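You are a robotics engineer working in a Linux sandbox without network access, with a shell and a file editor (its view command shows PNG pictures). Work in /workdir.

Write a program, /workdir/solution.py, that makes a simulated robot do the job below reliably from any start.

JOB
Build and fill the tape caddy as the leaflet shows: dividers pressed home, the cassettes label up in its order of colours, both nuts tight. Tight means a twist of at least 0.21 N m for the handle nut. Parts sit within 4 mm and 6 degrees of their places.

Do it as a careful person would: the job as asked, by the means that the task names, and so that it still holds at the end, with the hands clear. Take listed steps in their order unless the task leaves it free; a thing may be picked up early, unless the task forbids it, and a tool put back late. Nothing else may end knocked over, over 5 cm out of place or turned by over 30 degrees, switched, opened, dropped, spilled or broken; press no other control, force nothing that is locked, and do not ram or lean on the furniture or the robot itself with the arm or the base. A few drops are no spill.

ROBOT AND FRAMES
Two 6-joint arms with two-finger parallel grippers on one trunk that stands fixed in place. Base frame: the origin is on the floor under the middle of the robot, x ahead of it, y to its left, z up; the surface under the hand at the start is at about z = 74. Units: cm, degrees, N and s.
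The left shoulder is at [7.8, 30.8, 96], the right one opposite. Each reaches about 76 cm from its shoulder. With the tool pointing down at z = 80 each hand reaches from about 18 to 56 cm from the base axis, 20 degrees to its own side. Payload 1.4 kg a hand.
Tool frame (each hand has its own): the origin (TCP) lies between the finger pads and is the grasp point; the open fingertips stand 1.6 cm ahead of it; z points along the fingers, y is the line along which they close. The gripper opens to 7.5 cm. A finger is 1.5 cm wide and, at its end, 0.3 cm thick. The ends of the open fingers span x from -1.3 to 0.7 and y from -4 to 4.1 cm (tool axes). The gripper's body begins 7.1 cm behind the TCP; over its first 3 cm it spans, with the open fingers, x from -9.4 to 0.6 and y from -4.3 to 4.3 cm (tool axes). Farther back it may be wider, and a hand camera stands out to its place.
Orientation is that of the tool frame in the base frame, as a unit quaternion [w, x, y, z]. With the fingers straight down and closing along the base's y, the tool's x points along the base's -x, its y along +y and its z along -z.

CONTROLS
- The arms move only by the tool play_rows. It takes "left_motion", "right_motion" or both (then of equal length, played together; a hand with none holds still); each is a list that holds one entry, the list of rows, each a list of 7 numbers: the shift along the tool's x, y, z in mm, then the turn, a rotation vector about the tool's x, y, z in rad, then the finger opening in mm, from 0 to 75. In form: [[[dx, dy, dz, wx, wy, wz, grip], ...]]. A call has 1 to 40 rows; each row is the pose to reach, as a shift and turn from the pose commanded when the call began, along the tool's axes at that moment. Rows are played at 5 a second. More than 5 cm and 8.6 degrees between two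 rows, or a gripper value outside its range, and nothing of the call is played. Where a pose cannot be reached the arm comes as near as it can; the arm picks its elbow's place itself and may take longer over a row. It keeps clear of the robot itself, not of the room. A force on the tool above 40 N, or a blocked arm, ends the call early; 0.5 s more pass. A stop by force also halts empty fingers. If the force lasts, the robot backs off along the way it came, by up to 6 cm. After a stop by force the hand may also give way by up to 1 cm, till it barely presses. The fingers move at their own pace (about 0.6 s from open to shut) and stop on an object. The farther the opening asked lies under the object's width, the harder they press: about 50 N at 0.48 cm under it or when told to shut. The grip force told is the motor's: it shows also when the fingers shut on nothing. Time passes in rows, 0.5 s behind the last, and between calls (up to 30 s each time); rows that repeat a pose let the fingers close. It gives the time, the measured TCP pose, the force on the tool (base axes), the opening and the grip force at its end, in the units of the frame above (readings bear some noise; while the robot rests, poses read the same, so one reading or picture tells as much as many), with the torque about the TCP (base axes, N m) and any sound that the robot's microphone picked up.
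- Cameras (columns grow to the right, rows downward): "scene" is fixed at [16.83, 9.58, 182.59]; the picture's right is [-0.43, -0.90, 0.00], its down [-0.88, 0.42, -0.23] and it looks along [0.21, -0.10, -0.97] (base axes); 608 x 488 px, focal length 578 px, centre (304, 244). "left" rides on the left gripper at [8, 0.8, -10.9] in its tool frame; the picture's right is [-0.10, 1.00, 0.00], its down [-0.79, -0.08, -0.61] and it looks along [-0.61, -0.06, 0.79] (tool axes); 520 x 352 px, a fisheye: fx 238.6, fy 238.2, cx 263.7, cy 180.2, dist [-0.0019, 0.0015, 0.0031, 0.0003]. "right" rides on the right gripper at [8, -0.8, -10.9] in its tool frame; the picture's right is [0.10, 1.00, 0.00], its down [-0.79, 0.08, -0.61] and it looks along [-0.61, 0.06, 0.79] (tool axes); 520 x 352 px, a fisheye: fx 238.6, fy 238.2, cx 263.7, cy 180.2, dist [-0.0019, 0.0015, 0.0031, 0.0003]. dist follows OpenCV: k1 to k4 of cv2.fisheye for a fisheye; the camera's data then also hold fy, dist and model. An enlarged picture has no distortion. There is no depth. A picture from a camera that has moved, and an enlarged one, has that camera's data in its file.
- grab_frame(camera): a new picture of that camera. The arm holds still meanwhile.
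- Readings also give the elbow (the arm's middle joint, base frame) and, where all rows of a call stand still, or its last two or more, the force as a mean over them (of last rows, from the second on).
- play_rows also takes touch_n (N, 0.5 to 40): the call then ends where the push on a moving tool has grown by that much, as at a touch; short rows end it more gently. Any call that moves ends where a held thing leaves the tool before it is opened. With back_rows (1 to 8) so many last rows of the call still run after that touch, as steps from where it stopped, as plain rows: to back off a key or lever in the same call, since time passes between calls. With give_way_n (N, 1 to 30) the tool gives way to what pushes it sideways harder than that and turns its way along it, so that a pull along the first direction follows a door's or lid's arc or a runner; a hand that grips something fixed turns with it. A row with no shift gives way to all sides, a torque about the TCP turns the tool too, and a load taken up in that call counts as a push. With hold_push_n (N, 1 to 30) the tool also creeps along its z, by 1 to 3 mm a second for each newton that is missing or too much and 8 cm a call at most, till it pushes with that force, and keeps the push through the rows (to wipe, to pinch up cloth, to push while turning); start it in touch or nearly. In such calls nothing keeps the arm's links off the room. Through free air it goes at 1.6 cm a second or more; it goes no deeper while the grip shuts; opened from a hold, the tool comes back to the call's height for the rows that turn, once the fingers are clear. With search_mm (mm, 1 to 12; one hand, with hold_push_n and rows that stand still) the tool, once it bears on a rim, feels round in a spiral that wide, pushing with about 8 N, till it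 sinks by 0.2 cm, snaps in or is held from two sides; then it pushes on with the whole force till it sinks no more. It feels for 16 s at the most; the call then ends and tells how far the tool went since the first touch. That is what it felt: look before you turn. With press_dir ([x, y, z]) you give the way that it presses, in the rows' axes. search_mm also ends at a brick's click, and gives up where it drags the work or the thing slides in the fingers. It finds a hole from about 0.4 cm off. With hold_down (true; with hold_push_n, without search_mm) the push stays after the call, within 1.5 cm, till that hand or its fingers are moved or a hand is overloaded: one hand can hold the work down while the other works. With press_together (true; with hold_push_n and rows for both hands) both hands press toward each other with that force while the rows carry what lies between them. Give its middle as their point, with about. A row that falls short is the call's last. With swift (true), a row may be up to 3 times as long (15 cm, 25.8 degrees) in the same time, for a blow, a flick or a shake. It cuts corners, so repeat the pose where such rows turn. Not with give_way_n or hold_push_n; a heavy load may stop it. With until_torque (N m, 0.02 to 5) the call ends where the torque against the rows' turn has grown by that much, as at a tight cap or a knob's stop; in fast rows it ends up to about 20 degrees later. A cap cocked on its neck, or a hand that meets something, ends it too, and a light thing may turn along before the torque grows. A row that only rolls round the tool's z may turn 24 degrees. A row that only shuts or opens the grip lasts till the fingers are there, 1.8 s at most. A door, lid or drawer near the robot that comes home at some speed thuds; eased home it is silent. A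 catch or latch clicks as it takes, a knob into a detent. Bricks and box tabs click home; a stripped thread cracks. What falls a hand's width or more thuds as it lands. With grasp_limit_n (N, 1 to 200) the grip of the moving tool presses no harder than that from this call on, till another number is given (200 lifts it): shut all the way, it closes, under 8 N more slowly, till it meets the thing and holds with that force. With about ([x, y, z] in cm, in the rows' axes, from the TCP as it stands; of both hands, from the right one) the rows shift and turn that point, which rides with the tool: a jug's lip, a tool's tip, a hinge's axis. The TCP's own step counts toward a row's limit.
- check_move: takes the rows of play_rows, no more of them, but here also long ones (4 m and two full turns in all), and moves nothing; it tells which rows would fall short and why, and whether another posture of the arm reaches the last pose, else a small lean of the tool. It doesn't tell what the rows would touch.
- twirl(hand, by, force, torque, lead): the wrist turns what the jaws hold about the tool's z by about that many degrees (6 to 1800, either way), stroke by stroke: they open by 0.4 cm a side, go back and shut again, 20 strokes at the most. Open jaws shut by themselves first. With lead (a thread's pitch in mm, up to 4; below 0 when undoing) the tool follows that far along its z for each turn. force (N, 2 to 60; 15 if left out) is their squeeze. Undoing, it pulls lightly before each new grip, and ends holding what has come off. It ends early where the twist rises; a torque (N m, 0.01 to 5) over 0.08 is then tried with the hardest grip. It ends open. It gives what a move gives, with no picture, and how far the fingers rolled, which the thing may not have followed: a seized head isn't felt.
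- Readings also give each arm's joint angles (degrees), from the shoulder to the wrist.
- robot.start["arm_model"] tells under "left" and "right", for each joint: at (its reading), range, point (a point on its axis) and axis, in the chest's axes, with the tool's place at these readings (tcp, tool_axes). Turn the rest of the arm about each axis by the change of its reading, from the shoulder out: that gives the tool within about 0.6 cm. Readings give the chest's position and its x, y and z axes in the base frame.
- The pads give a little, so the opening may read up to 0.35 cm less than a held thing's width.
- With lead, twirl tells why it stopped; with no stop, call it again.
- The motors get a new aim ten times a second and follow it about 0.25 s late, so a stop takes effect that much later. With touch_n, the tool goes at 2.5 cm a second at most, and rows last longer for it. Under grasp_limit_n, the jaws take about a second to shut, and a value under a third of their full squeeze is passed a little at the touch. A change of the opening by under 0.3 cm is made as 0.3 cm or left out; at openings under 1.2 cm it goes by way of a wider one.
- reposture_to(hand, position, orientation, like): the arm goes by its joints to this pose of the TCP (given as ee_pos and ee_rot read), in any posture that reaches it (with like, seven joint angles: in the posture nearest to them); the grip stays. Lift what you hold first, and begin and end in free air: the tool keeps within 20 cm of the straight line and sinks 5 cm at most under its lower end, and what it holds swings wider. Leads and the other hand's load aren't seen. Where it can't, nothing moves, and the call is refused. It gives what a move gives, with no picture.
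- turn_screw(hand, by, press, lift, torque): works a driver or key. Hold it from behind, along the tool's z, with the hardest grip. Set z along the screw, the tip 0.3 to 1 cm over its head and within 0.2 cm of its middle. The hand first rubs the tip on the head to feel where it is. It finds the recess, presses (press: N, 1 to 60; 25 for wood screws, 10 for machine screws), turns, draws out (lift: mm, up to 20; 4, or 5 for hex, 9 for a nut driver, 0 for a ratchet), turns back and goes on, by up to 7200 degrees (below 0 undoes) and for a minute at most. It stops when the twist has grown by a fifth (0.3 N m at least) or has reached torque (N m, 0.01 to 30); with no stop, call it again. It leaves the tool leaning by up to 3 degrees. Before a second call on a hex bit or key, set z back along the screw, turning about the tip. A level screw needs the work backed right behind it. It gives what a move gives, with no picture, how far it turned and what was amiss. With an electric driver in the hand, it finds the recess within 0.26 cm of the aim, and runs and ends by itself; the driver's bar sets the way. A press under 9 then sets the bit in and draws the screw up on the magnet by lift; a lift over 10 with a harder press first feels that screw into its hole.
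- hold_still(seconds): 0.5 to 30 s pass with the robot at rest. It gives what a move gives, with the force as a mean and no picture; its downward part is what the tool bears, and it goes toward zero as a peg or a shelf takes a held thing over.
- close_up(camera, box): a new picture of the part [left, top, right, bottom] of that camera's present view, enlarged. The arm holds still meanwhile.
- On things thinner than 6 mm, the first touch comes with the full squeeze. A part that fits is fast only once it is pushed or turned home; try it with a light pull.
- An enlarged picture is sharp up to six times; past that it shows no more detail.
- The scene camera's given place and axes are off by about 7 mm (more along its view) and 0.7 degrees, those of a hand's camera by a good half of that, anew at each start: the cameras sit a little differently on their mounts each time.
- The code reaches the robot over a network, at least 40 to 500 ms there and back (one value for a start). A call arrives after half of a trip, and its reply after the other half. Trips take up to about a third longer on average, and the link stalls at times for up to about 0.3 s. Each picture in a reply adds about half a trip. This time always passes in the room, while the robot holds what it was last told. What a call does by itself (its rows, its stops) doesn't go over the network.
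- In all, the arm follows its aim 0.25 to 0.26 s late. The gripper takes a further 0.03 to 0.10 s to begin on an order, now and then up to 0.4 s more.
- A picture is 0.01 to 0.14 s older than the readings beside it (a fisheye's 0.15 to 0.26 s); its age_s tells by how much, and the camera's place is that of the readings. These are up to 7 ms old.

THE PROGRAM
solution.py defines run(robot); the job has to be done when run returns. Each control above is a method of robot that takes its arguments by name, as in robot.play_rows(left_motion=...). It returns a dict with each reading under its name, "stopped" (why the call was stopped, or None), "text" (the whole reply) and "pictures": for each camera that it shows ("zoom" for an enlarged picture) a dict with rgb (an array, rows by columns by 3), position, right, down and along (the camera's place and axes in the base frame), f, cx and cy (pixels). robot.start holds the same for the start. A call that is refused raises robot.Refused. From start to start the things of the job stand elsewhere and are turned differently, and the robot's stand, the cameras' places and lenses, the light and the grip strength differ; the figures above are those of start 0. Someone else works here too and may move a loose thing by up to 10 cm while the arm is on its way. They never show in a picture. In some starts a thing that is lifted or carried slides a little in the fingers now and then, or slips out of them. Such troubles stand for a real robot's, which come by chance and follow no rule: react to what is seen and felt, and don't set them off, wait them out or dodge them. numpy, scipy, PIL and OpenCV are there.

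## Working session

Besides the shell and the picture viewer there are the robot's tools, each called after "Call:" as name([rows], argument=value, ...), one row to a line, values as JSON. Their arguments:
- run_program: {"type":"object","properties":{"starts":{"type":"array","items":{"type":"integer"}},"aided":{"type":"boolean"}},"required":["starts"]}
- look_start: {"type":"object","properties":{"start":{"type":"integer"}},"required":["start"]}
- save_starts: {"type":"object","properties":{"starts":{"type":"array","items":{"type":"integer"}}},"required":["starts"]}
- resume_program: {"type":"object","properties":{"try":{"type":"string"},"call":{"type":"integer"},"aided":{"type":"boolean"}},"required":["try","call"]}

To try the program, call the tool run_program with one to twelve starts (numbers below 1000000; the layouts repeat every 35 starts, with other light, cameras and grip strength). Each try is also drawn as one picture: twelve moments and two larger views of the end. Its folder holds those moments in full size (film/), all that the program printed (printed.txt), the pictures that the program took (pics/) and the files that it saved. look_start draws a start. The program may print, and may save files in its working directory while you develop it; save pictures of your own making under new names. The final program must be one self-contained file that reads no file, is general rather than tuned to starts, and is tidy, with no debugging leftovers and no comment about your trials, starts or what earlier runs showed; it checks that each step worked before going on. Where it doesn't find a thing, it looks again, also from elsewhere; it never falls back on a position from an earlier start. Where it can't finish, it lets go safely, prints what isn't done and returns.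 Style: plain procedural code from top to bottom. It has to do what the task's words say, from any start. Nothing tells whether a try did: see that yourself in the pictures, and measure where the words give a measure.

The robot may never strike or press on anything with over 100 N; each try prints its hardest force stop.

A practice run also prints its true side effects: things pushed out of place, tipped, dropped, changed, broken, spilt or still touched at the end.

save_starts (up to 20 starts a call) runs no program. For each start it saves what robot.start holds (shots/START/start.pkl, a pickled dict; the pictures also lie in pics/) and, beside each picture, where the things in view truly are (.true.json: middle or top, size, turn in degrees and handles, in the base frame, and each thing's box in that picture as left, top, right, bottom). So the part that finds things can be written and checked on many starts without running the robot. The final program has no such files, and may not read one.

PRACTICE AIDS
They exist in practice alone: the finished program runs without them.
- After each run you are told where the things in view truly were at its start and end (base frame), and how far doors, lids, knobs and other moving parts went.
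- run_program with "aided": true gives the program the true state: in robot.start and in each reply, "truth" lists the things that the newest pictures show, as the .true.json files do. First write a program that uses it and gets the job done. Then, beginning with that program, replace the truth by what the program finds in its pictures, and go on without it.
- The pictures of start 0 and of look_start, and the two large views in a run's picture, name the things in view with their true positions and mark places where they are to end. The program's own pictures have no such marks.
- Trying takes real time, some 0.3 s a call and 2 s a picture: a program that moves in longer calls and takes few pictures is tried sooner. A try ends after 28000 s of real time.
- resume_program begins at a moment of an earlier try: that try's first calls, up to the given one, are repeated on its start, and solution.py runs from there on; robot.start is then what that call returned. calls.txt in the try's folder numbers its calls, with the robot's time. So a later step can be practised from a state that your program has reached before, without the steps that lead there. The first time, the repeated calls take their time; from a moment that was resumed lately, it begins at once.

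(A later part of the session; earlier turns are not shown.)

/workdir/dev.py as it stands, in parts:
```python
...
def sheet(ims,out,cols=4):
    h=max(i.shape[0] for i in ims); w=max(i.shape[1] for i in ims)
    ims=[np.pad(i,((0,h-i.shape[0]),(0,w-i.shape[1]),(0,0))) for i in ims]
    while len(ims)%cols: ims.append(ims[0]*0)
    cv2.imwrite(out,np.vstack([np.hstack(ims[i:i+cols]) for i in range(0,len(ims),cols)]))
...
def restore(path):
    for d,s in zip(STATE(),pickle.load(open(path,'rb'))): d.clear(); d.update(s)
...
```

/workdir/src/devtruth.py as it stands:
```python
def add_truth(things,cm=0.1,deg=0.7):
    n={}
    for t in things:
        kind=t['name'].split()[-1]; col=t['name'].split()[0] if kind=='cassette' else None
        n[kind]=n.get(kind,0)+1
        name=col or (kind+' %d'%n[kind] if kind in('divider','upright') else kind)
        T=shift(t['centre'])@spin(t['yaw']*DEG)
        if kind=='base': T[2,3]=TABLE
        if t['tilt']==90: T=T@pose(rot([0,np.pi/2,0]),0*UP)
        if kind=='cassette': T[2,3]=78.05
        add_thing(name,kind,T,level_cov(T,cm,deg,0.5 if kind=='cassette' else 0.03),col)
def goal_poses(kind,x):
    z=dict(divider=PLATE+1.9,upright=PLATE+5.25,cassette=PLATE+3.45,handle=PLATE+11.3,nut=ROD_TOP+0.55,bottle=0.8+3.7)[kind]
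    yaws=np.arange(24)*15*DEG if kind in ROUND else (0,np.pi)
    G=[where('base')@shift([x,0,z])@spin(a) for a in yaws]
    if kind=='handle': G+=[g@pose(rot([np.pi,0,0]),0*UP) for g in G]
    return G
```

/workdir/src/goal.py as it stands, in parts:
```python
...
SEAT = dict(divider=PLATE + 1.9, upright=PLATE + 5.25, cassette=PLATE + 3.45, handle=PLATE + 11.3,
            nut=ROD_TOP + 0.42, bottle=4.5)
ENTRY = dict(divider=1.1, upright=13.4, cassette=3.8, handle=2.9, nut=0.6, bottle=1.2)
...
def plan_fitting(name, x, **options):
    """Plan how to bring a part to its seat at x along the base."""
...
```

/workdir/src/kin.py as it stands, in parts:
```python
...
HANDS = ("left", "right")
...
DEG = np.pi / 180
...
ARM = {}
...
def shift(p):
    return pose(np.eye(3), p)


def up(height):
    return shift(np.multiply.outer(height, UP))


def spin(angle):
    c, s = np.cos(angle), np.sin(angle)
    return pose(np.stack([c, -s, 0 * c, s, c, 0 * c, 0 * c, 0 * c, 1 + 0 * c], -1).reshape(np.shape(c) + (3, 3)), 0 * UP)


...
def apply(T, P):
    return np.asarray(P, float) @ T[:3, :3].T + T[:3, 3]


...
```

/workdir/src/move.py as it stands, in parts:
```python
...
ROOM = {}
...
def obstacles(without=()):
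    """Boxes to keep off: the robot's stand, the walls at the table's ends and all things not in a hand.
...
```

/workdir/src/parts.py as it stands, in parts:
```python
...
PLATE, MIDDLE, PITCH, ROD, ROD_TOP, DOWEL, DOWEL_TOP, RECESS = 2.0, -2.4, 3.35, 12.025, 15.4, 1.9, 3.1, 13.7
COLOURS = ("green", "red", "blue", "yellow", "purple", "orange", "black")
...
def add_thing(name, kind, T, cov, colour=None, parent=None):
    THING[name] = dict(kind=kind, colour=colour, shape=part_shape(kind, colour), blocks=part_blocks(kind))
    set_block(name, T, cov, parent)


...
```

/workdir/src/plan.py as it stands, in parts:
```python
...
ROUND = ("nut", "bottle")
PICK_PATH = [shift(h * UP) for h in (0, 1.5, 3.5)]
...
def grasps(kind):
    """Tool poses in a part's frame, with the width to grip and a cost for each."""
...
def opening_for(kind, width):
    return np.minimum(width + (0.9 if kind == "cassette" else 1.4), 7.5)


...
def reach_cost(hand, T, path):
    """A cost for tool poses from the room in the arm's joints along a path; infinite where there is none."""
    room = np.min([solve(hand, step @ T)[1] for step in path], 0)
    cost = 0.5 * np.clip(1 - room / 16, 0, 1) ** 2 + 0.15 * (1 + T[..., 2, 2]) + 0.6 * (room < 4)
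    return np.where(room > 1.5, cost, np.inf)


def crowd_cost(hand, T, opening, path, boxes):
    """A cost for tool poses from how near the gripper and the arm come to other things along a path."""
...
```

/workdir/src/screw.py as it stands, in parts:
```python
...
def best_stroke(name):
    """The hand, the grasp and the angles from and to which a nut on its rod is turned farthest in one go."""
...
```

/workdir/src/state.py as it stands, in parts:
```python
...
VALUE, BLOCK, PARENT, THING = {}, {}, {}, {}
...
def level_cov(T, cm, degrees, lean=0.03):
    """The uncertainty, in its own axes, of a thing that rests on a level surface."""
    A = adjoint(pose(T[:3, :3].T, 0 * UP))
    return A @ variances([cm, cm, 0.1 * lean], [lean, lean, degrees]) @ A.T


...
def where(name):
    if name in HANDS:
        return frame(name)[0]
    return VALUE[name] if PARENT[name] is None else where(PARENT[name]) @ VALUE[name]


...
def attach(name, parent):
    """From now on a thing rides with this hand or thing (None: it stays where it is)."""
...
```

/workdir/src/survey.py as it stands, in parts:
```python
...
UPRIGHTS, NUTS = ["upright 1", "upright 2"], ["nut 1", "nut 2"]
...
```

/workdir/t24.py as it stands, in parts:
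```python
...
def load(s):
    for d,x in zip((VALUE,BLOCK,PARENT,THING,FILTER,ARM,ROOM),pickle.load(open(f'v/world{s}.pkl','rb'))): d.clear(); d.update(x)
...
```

View /workdir/runs/023_start0/film.png

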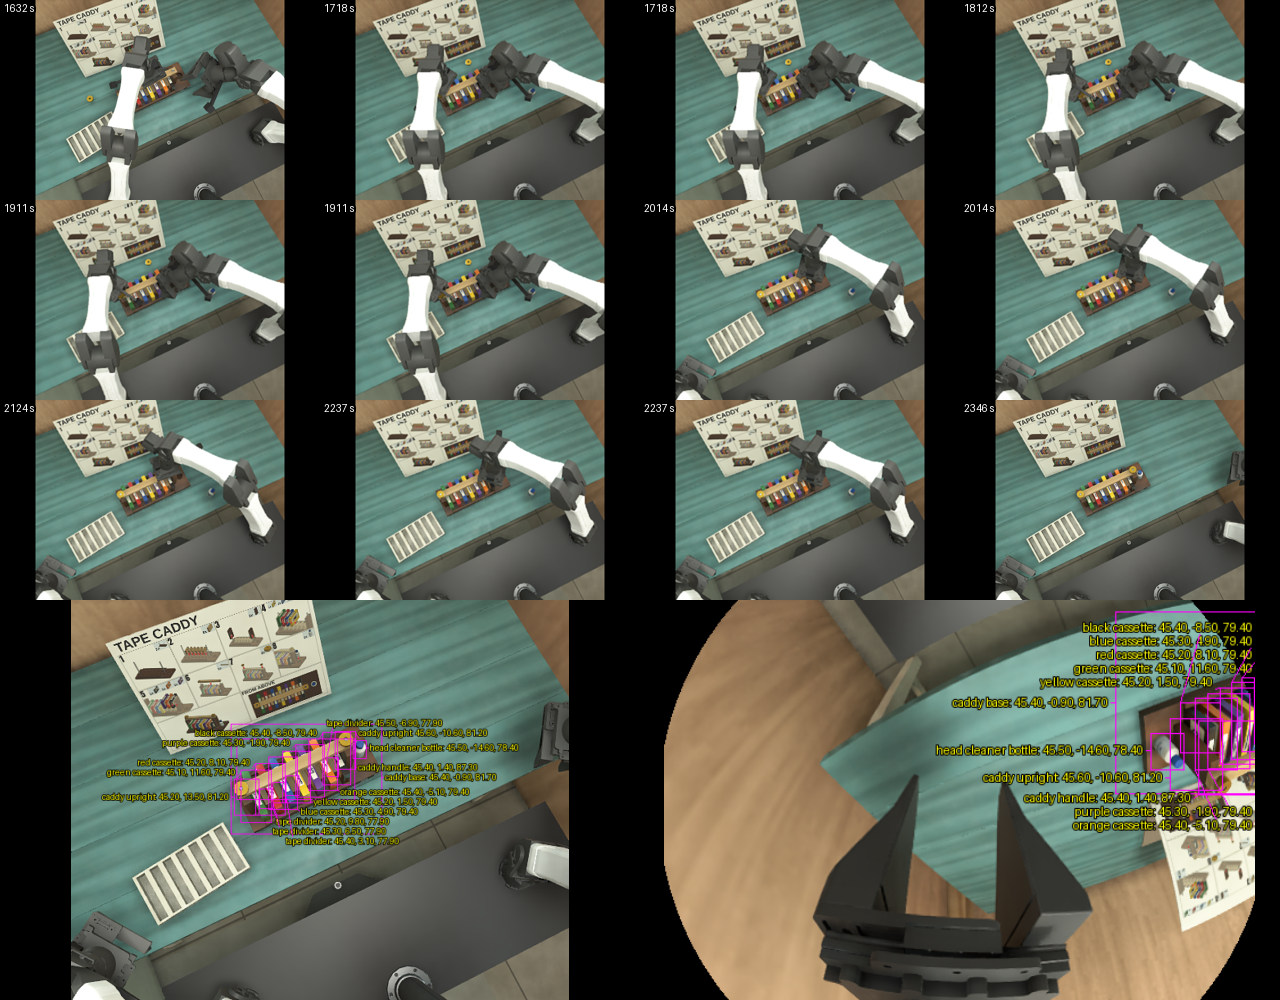

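```bash
cd /workdir && sed -i 's/nut=ROD_TOP + 0.42, bottle=4.5/nut=ROD_TOP + 0.42, bottle=4.42/' src/goal.py && cp -r src old/src_ctx5a && for f in t30.py t31.py t32.py; do echo "## $f"; cat $f; done; cat src/exp5.py
```

```text
## t30.py
exec(open('/workdir/dev.py').read())
for d,s in zip((VALUE,BLOCK,PARENT,THING,FILTER,ARM,ROOM),pickle.load(open('runs/015_start0/state0128.pkl','rb'))): d.clear(); d.update(s)
print(np.degrees(ARM['right']['range']).T, ARM['right']['foot'], ARM['right']['out'], ARM['right']['height'],ARM['right']['upper'],ARM['right']['fore'],ARM['right']['drop'],ARM['right']['wrist'])
for n in ('094','097','174'):
    j=json.load(open(f'runs/015_start0/pics/{n}_zoom.json'))
    print(j.keys()) if n=='094' else 0
## t31.py
exec(open('/workdir/dev.py').read())
import re,collections
start_filter(shot(0))
out=pickle.load(open('runs/016_start0/probe.pkl','rb'))
cnt=collections.Counter(re.sub(r'[-\d.]+','#',t)[:130] for _,_,t in out)
for k,v in cnt.most_common(8): print(v,k)
rows=[]
for hand,q,t in out:
    T=forward(hand,q)[0]
    B=np.vstack([place_balls(T,hand_balls(hand,7.5)),arm_balls(hand,q)[:-2]])
    g=[(box_gap(B[:,:3],shift([4,0,85]),np.array([12,y,8.]))-B[:,3]).min() for y in (42,60)]
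    a=ARM[hand]; own=np.array([[*a['foot'][:2],z,6.0] for z in (90,96)])
    up_=arm_balls(hand,q)[-4:]
    rows.append((('body' in t)*1+('itself' in t)*2+('own' in t)*4,*g,arms_gap(B[:-7],own),arms_gap(B[:-8],up_),arms_gap(B,bulk(other(hand),ARM[other(hand)]['joints'])),np.degrees(q[0]),np.degrees(q[2]),T[2,3]))
rows=np.array(rows); np.set_printoptions(precision=1)
bad=rows[rows[:,0]>0]; print(len(bad)); print(bad[np.argsort(-bad[:,2])][:25])
good=rows[rows[:,0]==0]; print(good[np.argsort(good[:,2])][:8])
print()
for ymax in (48,50,52,56,60):
    boxes=[(shift([4,0,85]),np.array([13.0,ymax,8.0]))]+[(shift([6,y,96]),np.array([9.0,9.0,9.0])) for y in (-30,30)]
    g=[]
    for hand,q,t in out:
        T=forward(hand,q)[0]
        B=np.vstack([place_balls(T,hand_balls(hand,7.5)),arm_balls(hand,q)[:5]])
        g.append(min((box_gap(B[:,:3],*b)-B[:,3]).min() for b in boxes))
    g=np.array(g); b=rows[:,0]>0
    print(ymax,np.sort(g[b])[::-1][:6],(g[~b]<0).sum(),(~b).sum())
## t32.py
exec(open('/workdir/dev.py').read())
start_filter(shot(0))
R=pickle.load(open('runs/017_start0/rec.pkl','rb'))
D=[]
for n,h,f1,f2,C,T,F,M,gap in R:
    qc,q=inverse(h,C)[0],inverse(h,T)[0]
    Tt,P,A=forward(h,q)
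    tau=np.einsum('jc,c->j',np.cross(A,(Tt[:3,3]-P)/100),F)+A@M
    D.append((n,h,f1,f2,np.degrees(q-qc),tau,np.array(F),(T-C)[:3,3]*10,np.degrees(q)))

from plot import panel
hot=lambda d:d[3] in('press','lower') or d[2]=='wiggle'
ims=[panel([([(d[4][j],d[5][j]) for d in D if not hot(d) and d[1]=='right'],(255,0,0)),([(d[4][j],d[5][j]) for d in D if hot(d) and d[1]=='right'],(0,0,255))],'joint %d dq vs torque'%(j+1)) for j in range(6)]
ims+=[panel([([(d[0],d[7][j]) for d in D if d[1]=='right' and np.abs(d[7]).max()<8],(255,0,0),1)],'lead %d by call'%j) for j in range(3)]
sheet(ims,'v/k.png',3)
def run(robot):
    dev_begin(robot); start_filter(robot.start)
    log('ORDER',survey(),'missing',[n for n in LOOSE if n not in THING])
    for n in THING: log(n,where(n)[:3,3],np.degrees(rotvec(where(n)[:3,:3])),THING[n].get('oriented'))
    checkpoint()
```

```bash
cd /workdir && python - <<'E'
import pickle
w=pickle.load(open('/workdir/v/world2.pkl','rb')); print(type(w), [type(x) for x in w] if isinstance(w,(tuple,list)) else list(w))
E
grep -l "world" t*.py; cat t23.py t24.py | head -80
```

```text
<class 'tuple'> [<class 'dict'>, <class 'dict'>, <class 'dict'>, <class 'dict'>, <class 'dict'>, <class 'dict'>, <class 'dict'>]
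t1.py
t2.py
t23.py
t24.py
t3.py
# build offline worlds for layouts 0-19 from the start pictures + truth
exec(open('dev.py').read())
log=lambda *w:0
for s in range(20):
    st=shot(s); THING.clear(); ROOM.clear(); start_filter(st); tr=truth_of(s); add_truth(tr,0.06,0.5)
    pic=adopt(st['pictures']['scene'],'scene'); snapshot=lambda *a:dict(pic); map_table(pic)
    for n in sorted(THING,key=lambda n:n not in('base','handle')):
        f=fit_thing(pic,n)
        if f['share']>0.5 and f['count']>10: believe(f)
    ROOM.pop('outline'); map_table(pic); o=ROOM['outline']; x0=o[:,0].min()+0.7; y0=o[:,1].min() if s!=1 else -75
    ROOM['outline']=np.array([[x0,y0],[x0,y0+136],[x0+72,y0],[x0+72,y0+136]]); ROOM['sides']=ConvexHull(ROOM['outline']).equations
    cs=[n for n in THING if n in COLOURS]
    if 'yellow' in THING:
        T=where('yellow').copy(); T[2,3]=75.2; add_thing('rack','rack',T,level_cov(T,.1,1)); THING['rack']['shape']=THING['rack']['shape'][:1]
    for name in ['leaflet','handle','bottle','upright 1','upright 2']+['divider %d'%k for k in range(1,7)]+['nut 1','nut 2']:
        if name not in THING: find_in(pic,name,name.split()[0])
    print(s,'missing',[n for n in ['leaflet','rack','base','handle','bottle','upright 1','upright 2']+['divider %d'%k for k in range(1,7)]+['nut 1','nut 2']+list(COLOURS) if n not in THING])
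    pickle.dump((VALUE,BLOCK,PARENT,THING,FILTER,ARM,ROOM),open(f'v/world{s}.pkl','wb'))
import os; os.environ['MORE']='goal'
exec(open('dev.py').read())
def load(s):
    for d,x in zip((VALUE,BLOCK,PARENT,THING,FILTER,ARM,ROOM),pickle.load(open(f'v/world{s}.pkl','rb'))): d.clear(); d.update(x)
def do(names,x):
    best=None
    for n in names:
        t0=time.time(); c,ch=plan_fitting(n,x); TT.append(time.time()-t0)
        if ch:
            VALUE[n]=ch[-1][4]; out.append('%s:%s%.1f'%(n[:3],''.join(h[0][0] for h in ch),c)); return n
    out.append('%s:FAIL'%names[0]); n=names[0]; VALUE[n]=where('base')@shift([x,0,SEAT[THING[n]['kind']]]); return n
for s in map(int,sys.argv[1:]):
    load(s); out=[]; TT=[]
    for kind,xs in (('divider',[MIDDLE+PITCH*(k-2.5) for k in range(6)]),('upright',[MIDDLE-ROD,MIDDLE+ROD])):
        left=[n for n in THING if THING[n]['kind']==kind]
        for x in xs:
            if left: left.remove(do(left,x))
            else: add_thing('x%f'%x,kind,where('base')@shift([x,0,SEAT[kind]]),np.eye(6))
    for k,c in enumerate(COLOURS): do([c],MIDDLE+PITCH*(k-3))
    do(['handle'],MIDDLE)
    left=[n for n in THING if THING[n]['kind']=='nut']
    for x in (MIDDLE-ROD,MIDDLE+ROD):
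        if left: left.remove(do(left,x))
    do(['bottle'],RECESS)
    print(s,where('base')[:2,3].round(),' '.join(out),'t %.0f max %.1f'%(sum(TT),max(TT)),flush=True)
```

```bash
cd /workdir && cat > t24.py <<'E'
exec(open('dev.py').read())
def load(s):
    restore(f'v/world{s}.pkl')
    for h in HANDS: ARM[h].update(claims=[],force=np.zeros(3),unrest=[1.0])
    for n in NUTS:
        if n in THING: add_thing(n,'nut',up(1.0-where(n)[2,3]+74)@where(n),level_cov(where(n),0.4,5))
def do(names,x):
    for n in names:
        t0=time.time(); c,ch=plan_fitting(n,x); TT.append(time.time()-t0)
        if ch:
            VALUE[n]=ch[-1][4]; out.append('%s:%s%.1f'%(n[:3],''.join(h[0][0] for h in ch),c)); return n
    n=names[0]; p=where(n)[:2,3]; out.append('%s:FAIL(%.0f,%.0f r%.0f)'%(n,*p,min(np.linalg.norm(p-ARM[h]['foot'][:2]) for h in HANDS))); VALUE[n]=where('base')@shift([x,0,SEAT[THING[n]['kind']]]); return n
if __name__=='__main__':
  for s in map(int,sys.argv[1:]):
    load(s); out=[]; TT=[]
    for kind,xs in (('divider',[MIDDLE+PITCH*(k-2.5) for k in range(6)]),('upright',[MIDDLE-ROD,MIDDLE+ROD])):
        left=[n for n in THING if THING[n]['kind']==kind]
        for x in xs:
            if left: left.remove(do(left,x))
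            else: add_thing('x%f'%x,kind,where('base')@shift([x,0,SEAT[kind]]),np.eye(6))
    for k,c in enumerate(COLOURS):
        if c in THING: do([c],MIDDLE+PITCH*(k-3))
    if 'handle' in THING: do(['handle'],MIDDLE)
    left=[n for n in THING if THING[n]['kind']=='nut']
    for x in (MIDDLE-ROD,MIDDLE+ROD):
        if left:
            n=do(left,x); left.remove(n); attach(n,'base'); b=best_stroke(n); out.append('[%s]'%('%.0f/%.0f'%(np.degrees(b[2]-b[3]),np.degrees(np.arccos(-b[1][2,2]))) if b else 'NONE'))
    if 'bottle' in THING: do(['bottle'],RECESS)
    print(s,where('base')[:2,3].round(),' '.join(out),'t %.0f max %.1f'%(sum(TT),max(TT)),flush=True)
E
(OMP_NUM_THREADS=1 python t24.py 0 1 2 3 4 5 6 7 8 9 > v/o1.txt 2>&1 &) ; OMP_NUM_THREADS=1 timeout 560 python t24.py 10 11 12 13 14 15 16 17 18 19 > v/o2.txt 2>&1; sleep 10; cat v/o1.txt v/o2.txt
```

```text
0 [45. -1.] div:rrl7.0 div:rr4.7 div:rl4.2 div:lll7.0 upr:l1.9 upr:r1.6 gre:l2.3 red:l1.9 blu:l1.9 yel:l1.9 pur:l1.7 ora:l1.7 bla:ll4.0 han:l1.9 nut:l2.0 [200/0] nut:r2.2 [200/5] bot:r1.7 t 14 max 2.9
1 [57. -6.] div:rl5.2 div:rrl7.3 div:rr4.5 div:rrr6.9 div:rrr7.1 div:rl5.6 upr:r1.9 upr:r1.7 gre:l2.2 red:l2.1 blu:l2.2 yel:l2.2 pur:l2.0 ora:r2.1 bla:ll4.2 han:l2.8 bot:r1.6 t 11 max 2.2
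2 [64. 17.] divider 1:FAIL(51,-10 r50) div:rl4.5 div:rl5.6 divider 3:FAIL(73,-19 r68) upr:rl3.7 upr:r2.3 gre:l2.2 red:l2.1 blu:l2.1 yel:l2.1 pur:l1.8 ora:l1.9 bla:l2.0 handle:FAIL(41,7 r42) nut:l2.3 [110/45] nut:l2.6 [100/60] bot:r2.0 t 5 max 1.5
3 [50. -1.] div:rr5.2 div:rl5.5 div:rl5.4 div:rrr7.1 div:rr4.9 div:rr7.3 upr:r1.9 upr:r1.6 gre:l2.2 red:l2.0 blu:l2.0 yel:l2.0 pur:l1.8 ora:l1.8 bla:l2.0 han:l2.0 bot:r1.4 t 11 max 2.5
4 [55. -0.] div:rl4.9 div:rl4.8 div:rr4.7 div:rr4.4 div:rr5.2 upr:rl3.9 upr:r1.7 gre:l2.1 red:l2.0 blu:l2.1 yel:l2.3 pur:l2.6 ora:r2.3 bla:lr4.0 han:l2.0 nut:l2.3 [200/5] nut:lr5.1 [120/60] bot:r2.1 t 10 max 1.6
5 [54. -1.] div:rr5.0 div:rr4.7 div:rl5.3 div:rr5.4 upr:rl3.7 upr:r1.7 gre:l2.2 red:l2.0 blu:l2.1 yel:l2.1 pur:l1.8 ora:l2.0 bla:l2.0 han:l2.2 nut:l2.4 [140/25] nut:lr4.9 [120/30] bot:lr4.4 t 9 max 1.4
6 [48. -2.] div:rr5.2 div:rr4.9 div:rl5.4 div:rr4.3 upr:r1.9 upr:r1.9 gre:l2.3 red:l1.9 blu:l1.9 yel:l2.0 pur:l1.7 ora:l1.8 bla:l2.4 han:l2.0 nut:l2.0 [200/5] nut:l2.4 [200/5] bot:r1.7 t 9 max 1.5
7 [49.  3.] div:l4.7 div:rr5.1 div:rr5.0 div:rr4.5 div:rl4.3 div:r4.9 upr:r2.1 upr:r1.6 gre:l2.2 red:l1.9 blu:l1.9 yel:l1.9 pur:l1.7 ora:l1.7 bla:l2.0 han:l1.8 bot:r1.4 t 9 max 1.4
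8 [56. -6.] div:rl5.2 div:rr4.2 div:rl5.1 div:rl5.1 div:rl5.2 div:lr5.3 upr:r1.6 upr:r2.1 gre:r2.5 red:l2.5 blu:l2.3 yel:l2.2 pur:l1.9 ora:l1.8 bla:l2.0 han:r2.1 nut:lr4.8 [170/10] nut:l2.4 [130/65] bot:rl3.5 t 10 max 1.4
9 [47. -0.] div:rl4.9 div:rl4.2 div:rr4.7 div:rrl7.2 upr:rl3.6 upr:r1.6 gre:l2.2 red:l1.9 blu:l1.9 yel:l1.9 pur:l1.7 ora:l1.7 bla:l2.0 han:l1.9 nut:l2.0 [200/5] nut:l2.3 [200/5] bot:r1.7 t 11 max 2.3
10 [55.  5.] div:rrr7.1 div:rl4.2 div:rr4.8 div:rr4.9 div:rr4.8 upr:r1.9 upr:r1.7 gre:ll4.2 red:l2.0 blu:l2.0 yel:l2.1 pur:l1.8 ora:l2.3 bla:lr4.0 han:l2.0 nut:l2.0 [200/5] nut:l2.4 [120/60] bot:r1.8 t 15 max 3.4
11 [51. 12.] div:rl4.6 div:rl5.4 div:rl4.7 div:ll4.4 div:rl4.2 upr:rl3.9 upr:r1.7 gre:l2.2 red:l1.9 blu:l1.9 yel:l1.9 pur:l1.6 ora:l1.7 bla:l2.0 handle:FAIL(66,14 r62) nut:l2.3 [200/5] bot:r1.6 t 7 max 1.3
12 [52.  8.] div:rl5.3 div:rl4.3 div:rl4.2 div:rl5.6 upr:rl3.8 upr:r3.6 gre:l2.2 red:l1.9 blu:l1.9 yel:l2.0 pur:l1.7 ora:l1.7 bla:l2.0 han:l1.8 nut:l3.1 [200/5] nut:l2.3 [100/30] bot:r1.7 t 8 max 0.9
13 [50. -1.] div:rr5.9 div:rrr6.9 div:lr5.5 div:lr5.6 div:rr4.3 div:rr8.0 upr:r1.9 upr:r1.7 gre:l2.3 red:l2.0 blu:l2.0 yel:l2.0 pur:l1.8 ora:l1.8 bla:l2.1 han:l2.0 nut:l2.0 [180/10] bot:r1.4 t 11 max 2.4
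14 [47. -1.] div:rr5.0 div:rr4.9 div:rr5.2 div:rrr6.7 upr:r1.6 upr:r1.8 gre:ll4.2 red:ll4.3 blu:r2.2 yel:l3.1 pur:ll3.8 ora:l2.0 bla:ll4.0 han:r1.8 nut:l2.5 [200/5] bot:rl3.2 t 12 max 2.3
15 [49. -0.] div:rr7.9 div:rr5.2 div:rr4.7 divider 1:FAIL(62,-23 r56) divider 5:FAIL(63,-44 r59) upr:r2.6 upr:r1.6 gre:l2.2 red:l1.9 blu:l1.9 yel:l2.0 pur:l1.7 ora:l1.8 bla:l2.0 han:l2.0 nut:l2.3 [200/5] nut:l2.4 [160/10] bot:r1.7 t 10 max 1.7
16 [50. -1.] div:rl5.5 div:rl4.4 div:rr4.7 div:rr4.3 divider 1:FAIL(65,-40 r60) divider 4:FAIL(60,-24 r54) upr:l2.1 upright 2:FAIL(69,-22 r64) gre:l2.2 red:l2.0 blu:l2.0 yel:l2.0 pur:l1.8 ora:l1.8 bla:l2.0 han:l2.0 nut:l2.3 [180/10] nut 1:FAIL(64,16 r60) [150/10] bottle:FAIL(63,1 r64) t 11 max 1.4
17 [50. -1.] div:rl5.0 div:rl4.4 div:rl4.5 div:rrr6.8 div:rl5.3 upr:r2.0 upr:r1.6 gre:l2.2 red:l1.9 blu:l2.0 yel:l2.0 pur:l1.8 ora:l1.8 bla:l2.1 han:l2.0 bot:r1.7 t 10 max 2.9
18 [50.  9.] div:rr5.5 div:rl5.7 div:rr5.8 div:rl4.2 div:rrl7.3 upr:rl3.6 upr:r1.7 gre:l2.2 red:l1.9 blu:l1.9 yel:l1.9 pur:l1.7 ora:l1.7 bla:l2.0 han:l1.8 bot:r1.4 t 10 max 2.6
19 [49. -1.] div:rl5.2 div:r1.8 div:rl4.3 div:rr4.4 div:rl5.2 div:r4.8 upr:rl3.7 upright 1:FAIL(63,-22 r58) gre:l2.2 red:l2.0 blu:l2.0 yel:l2.0 pur:l1.8 ora:l1.8 bla:l2.0 han:r2.0 nut 1:FAIL(62,23 r57) [180/10] bottle:FAIL(67,-8 r65) t 10 max 1.6
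```

```bash
cd /workdir && cat > t43.py <<'E'
__name__='x'; exec(open('t24.py').read())
def top(s,marks=()):
    S=5; im=np.full((80*S,140*S,3),255,np.uint8)
    px=lambda P:np.column_stack([(70-P[:,1])*S,(95-P[:,0])*S]).astype(np.int32)
    cv2.polylines(im,[cv2.convexHull(px(ROOM['outline']))],True,(0,150,0),1)
    for h in HANDS:
        for r in (55,60,65): cv2.circle(im,tuple(int(v) for v in px(ARM[h]['foot'][None])[0]),r*S,(220,220,220),1)
    for n in THING:
        for T,half in THING[n]['blocks'][:1]:
            P=apply(where(n)@T,np.array(np.meshgrid([-1,1],[-1,1],[-1,1])).reshape(3,-1).T*half)
            cv2.polylines(im,[cv2.convexHull(px(P))],True,(0,0,255) if n in marks else (0,0,0),1)
        if n not in COLOURS: cv2.putText(im,n[0]+n[-1],tuple(int(v) for v in px(where(n)[None,:3,3])[0]),0,0.4,(255,0,0))
    cv2.putText(im,str(s),(5,20),0,0.7,(0,0,0),2); return im
ims=[]
for s,names in ((2,['divider 1','divider 3','handle']),(11,['handle']),(12,[]),(15,['divider 1','divider 5']),(16,['divider 1','divider 4','upright 2','nut 1','bottle']),(19,['upright 1','nut 1','bottle'])):
    load(s); ims.append(top(s,names))
    for n in names:
        kind=THING[n]['kind']; G,w,own=grasps(kind)
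        T=np.concatenate([where(n)@spin(a*DEG)@G for a in range(0,360,15 if kind in ROUND else 360)]); w=np.tile(w,len(T)//len(G))
        ok=(np.abs(T[:,2,1])<0.5)&(T[:,2,2]<0.25); T,w=T[ok],w[ok]
        for h in HANDS:
            r=np.isfinite(reach_cost(h,T,PICK_PATH[::2])); 
            if not r.any(): continue
            t=np.isfinite(crowd_cost(h,T[r],opening_for(kind,w[r]),PICK_PATH,[]))
            res={}
            if t.any():
              for o in THING:
                if o!=n:
                    c=np.isfinite(crowd_cost(h,T[r][t],opening_for(kind,w[r][t]),PICK_PATH,[(where(o)@a,b) for a,b in THING[o]['blocks']]))
                    if c.mean()<0.7: res[o]=int(c.sum())
            print(s,n,where(n)[:3,3].round(1),h,'reach',r.sum(),'table',t.sum(),res,'all',np.isfinite(crowd_cost(h,T[r],opening_for(kind,w[r]),PICK_PATH,obstacles([n]))).sum())
sheet(ims,'v/a.png',2)
E
python t43.py
```

```text
2 divider 1 [51.2 -9.7 74.7] left reach 192 table 26 {} all 21
2 divider 1 [51.2 -9.7 74.7] right reach 842 table 180 {} all 157
2 divider 3 [ 73.4 -19.2  74.7] right reach 168 table 6 {'upright 2': 0} all 0
2 handle [40.6  6.7 74.8] left reach 733 table 199 {} all 127
2 handle [40.6  6.7 74.8] right reach 437 table 99 {} all 77
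15 divider 1 [ 61.9 -22.7  74.7] left reach 14 table 0 {} all 0
15 divider 1 [ 61.9 -22.7  74.7] right reach 426 table 62 {} all 0
15 divider 5 [ 63.2 -43.6  74.7] right reach 219 table 28 {} all 0
16 divider 1 [ 65.5 -40.1  74.7] right reach 364 table 32 {} all 0
16 divider 4 [ 59.6 -23.6  74.7] right reach 669 table 112 {} all 0
16 upright 2 [ 69.2 -21.8  79.2] right reach 312 table 154 {} all 0
16 nut 1 [64.4 16.2 75. ] left reach 1113 table 243 {'base': 165} all 0
16 nut 1 [64.4 16.2 75. ] right reach 104 table 0 {} all 0
16 bottle [63.2  1.  77.7] left reach 276 table 90 {'base': 50} all 0
16 bottle [63.2  1.  77.7] right reach 262 table 77 {'base': 38} all 0
19 upright 1 [ 63.4 -22.   79.2] left reach 15 table 2 {'base': 0} all 0
19 upright 1 [ 63.4 -22.   79.2] right reach 802 table 436 {'upright 2': 254} all 0
19 nut 1 [62.1 23.1 75. ] left reach 1446 table 480 {} all 0
19 bottle [67.1 -7.8 77.7] left reach 121 table 9 {'base': 0} all 0
19 bottle [67.1 -7.8 77.7] right reach 261 table 75 {'base': 45} all 0
```

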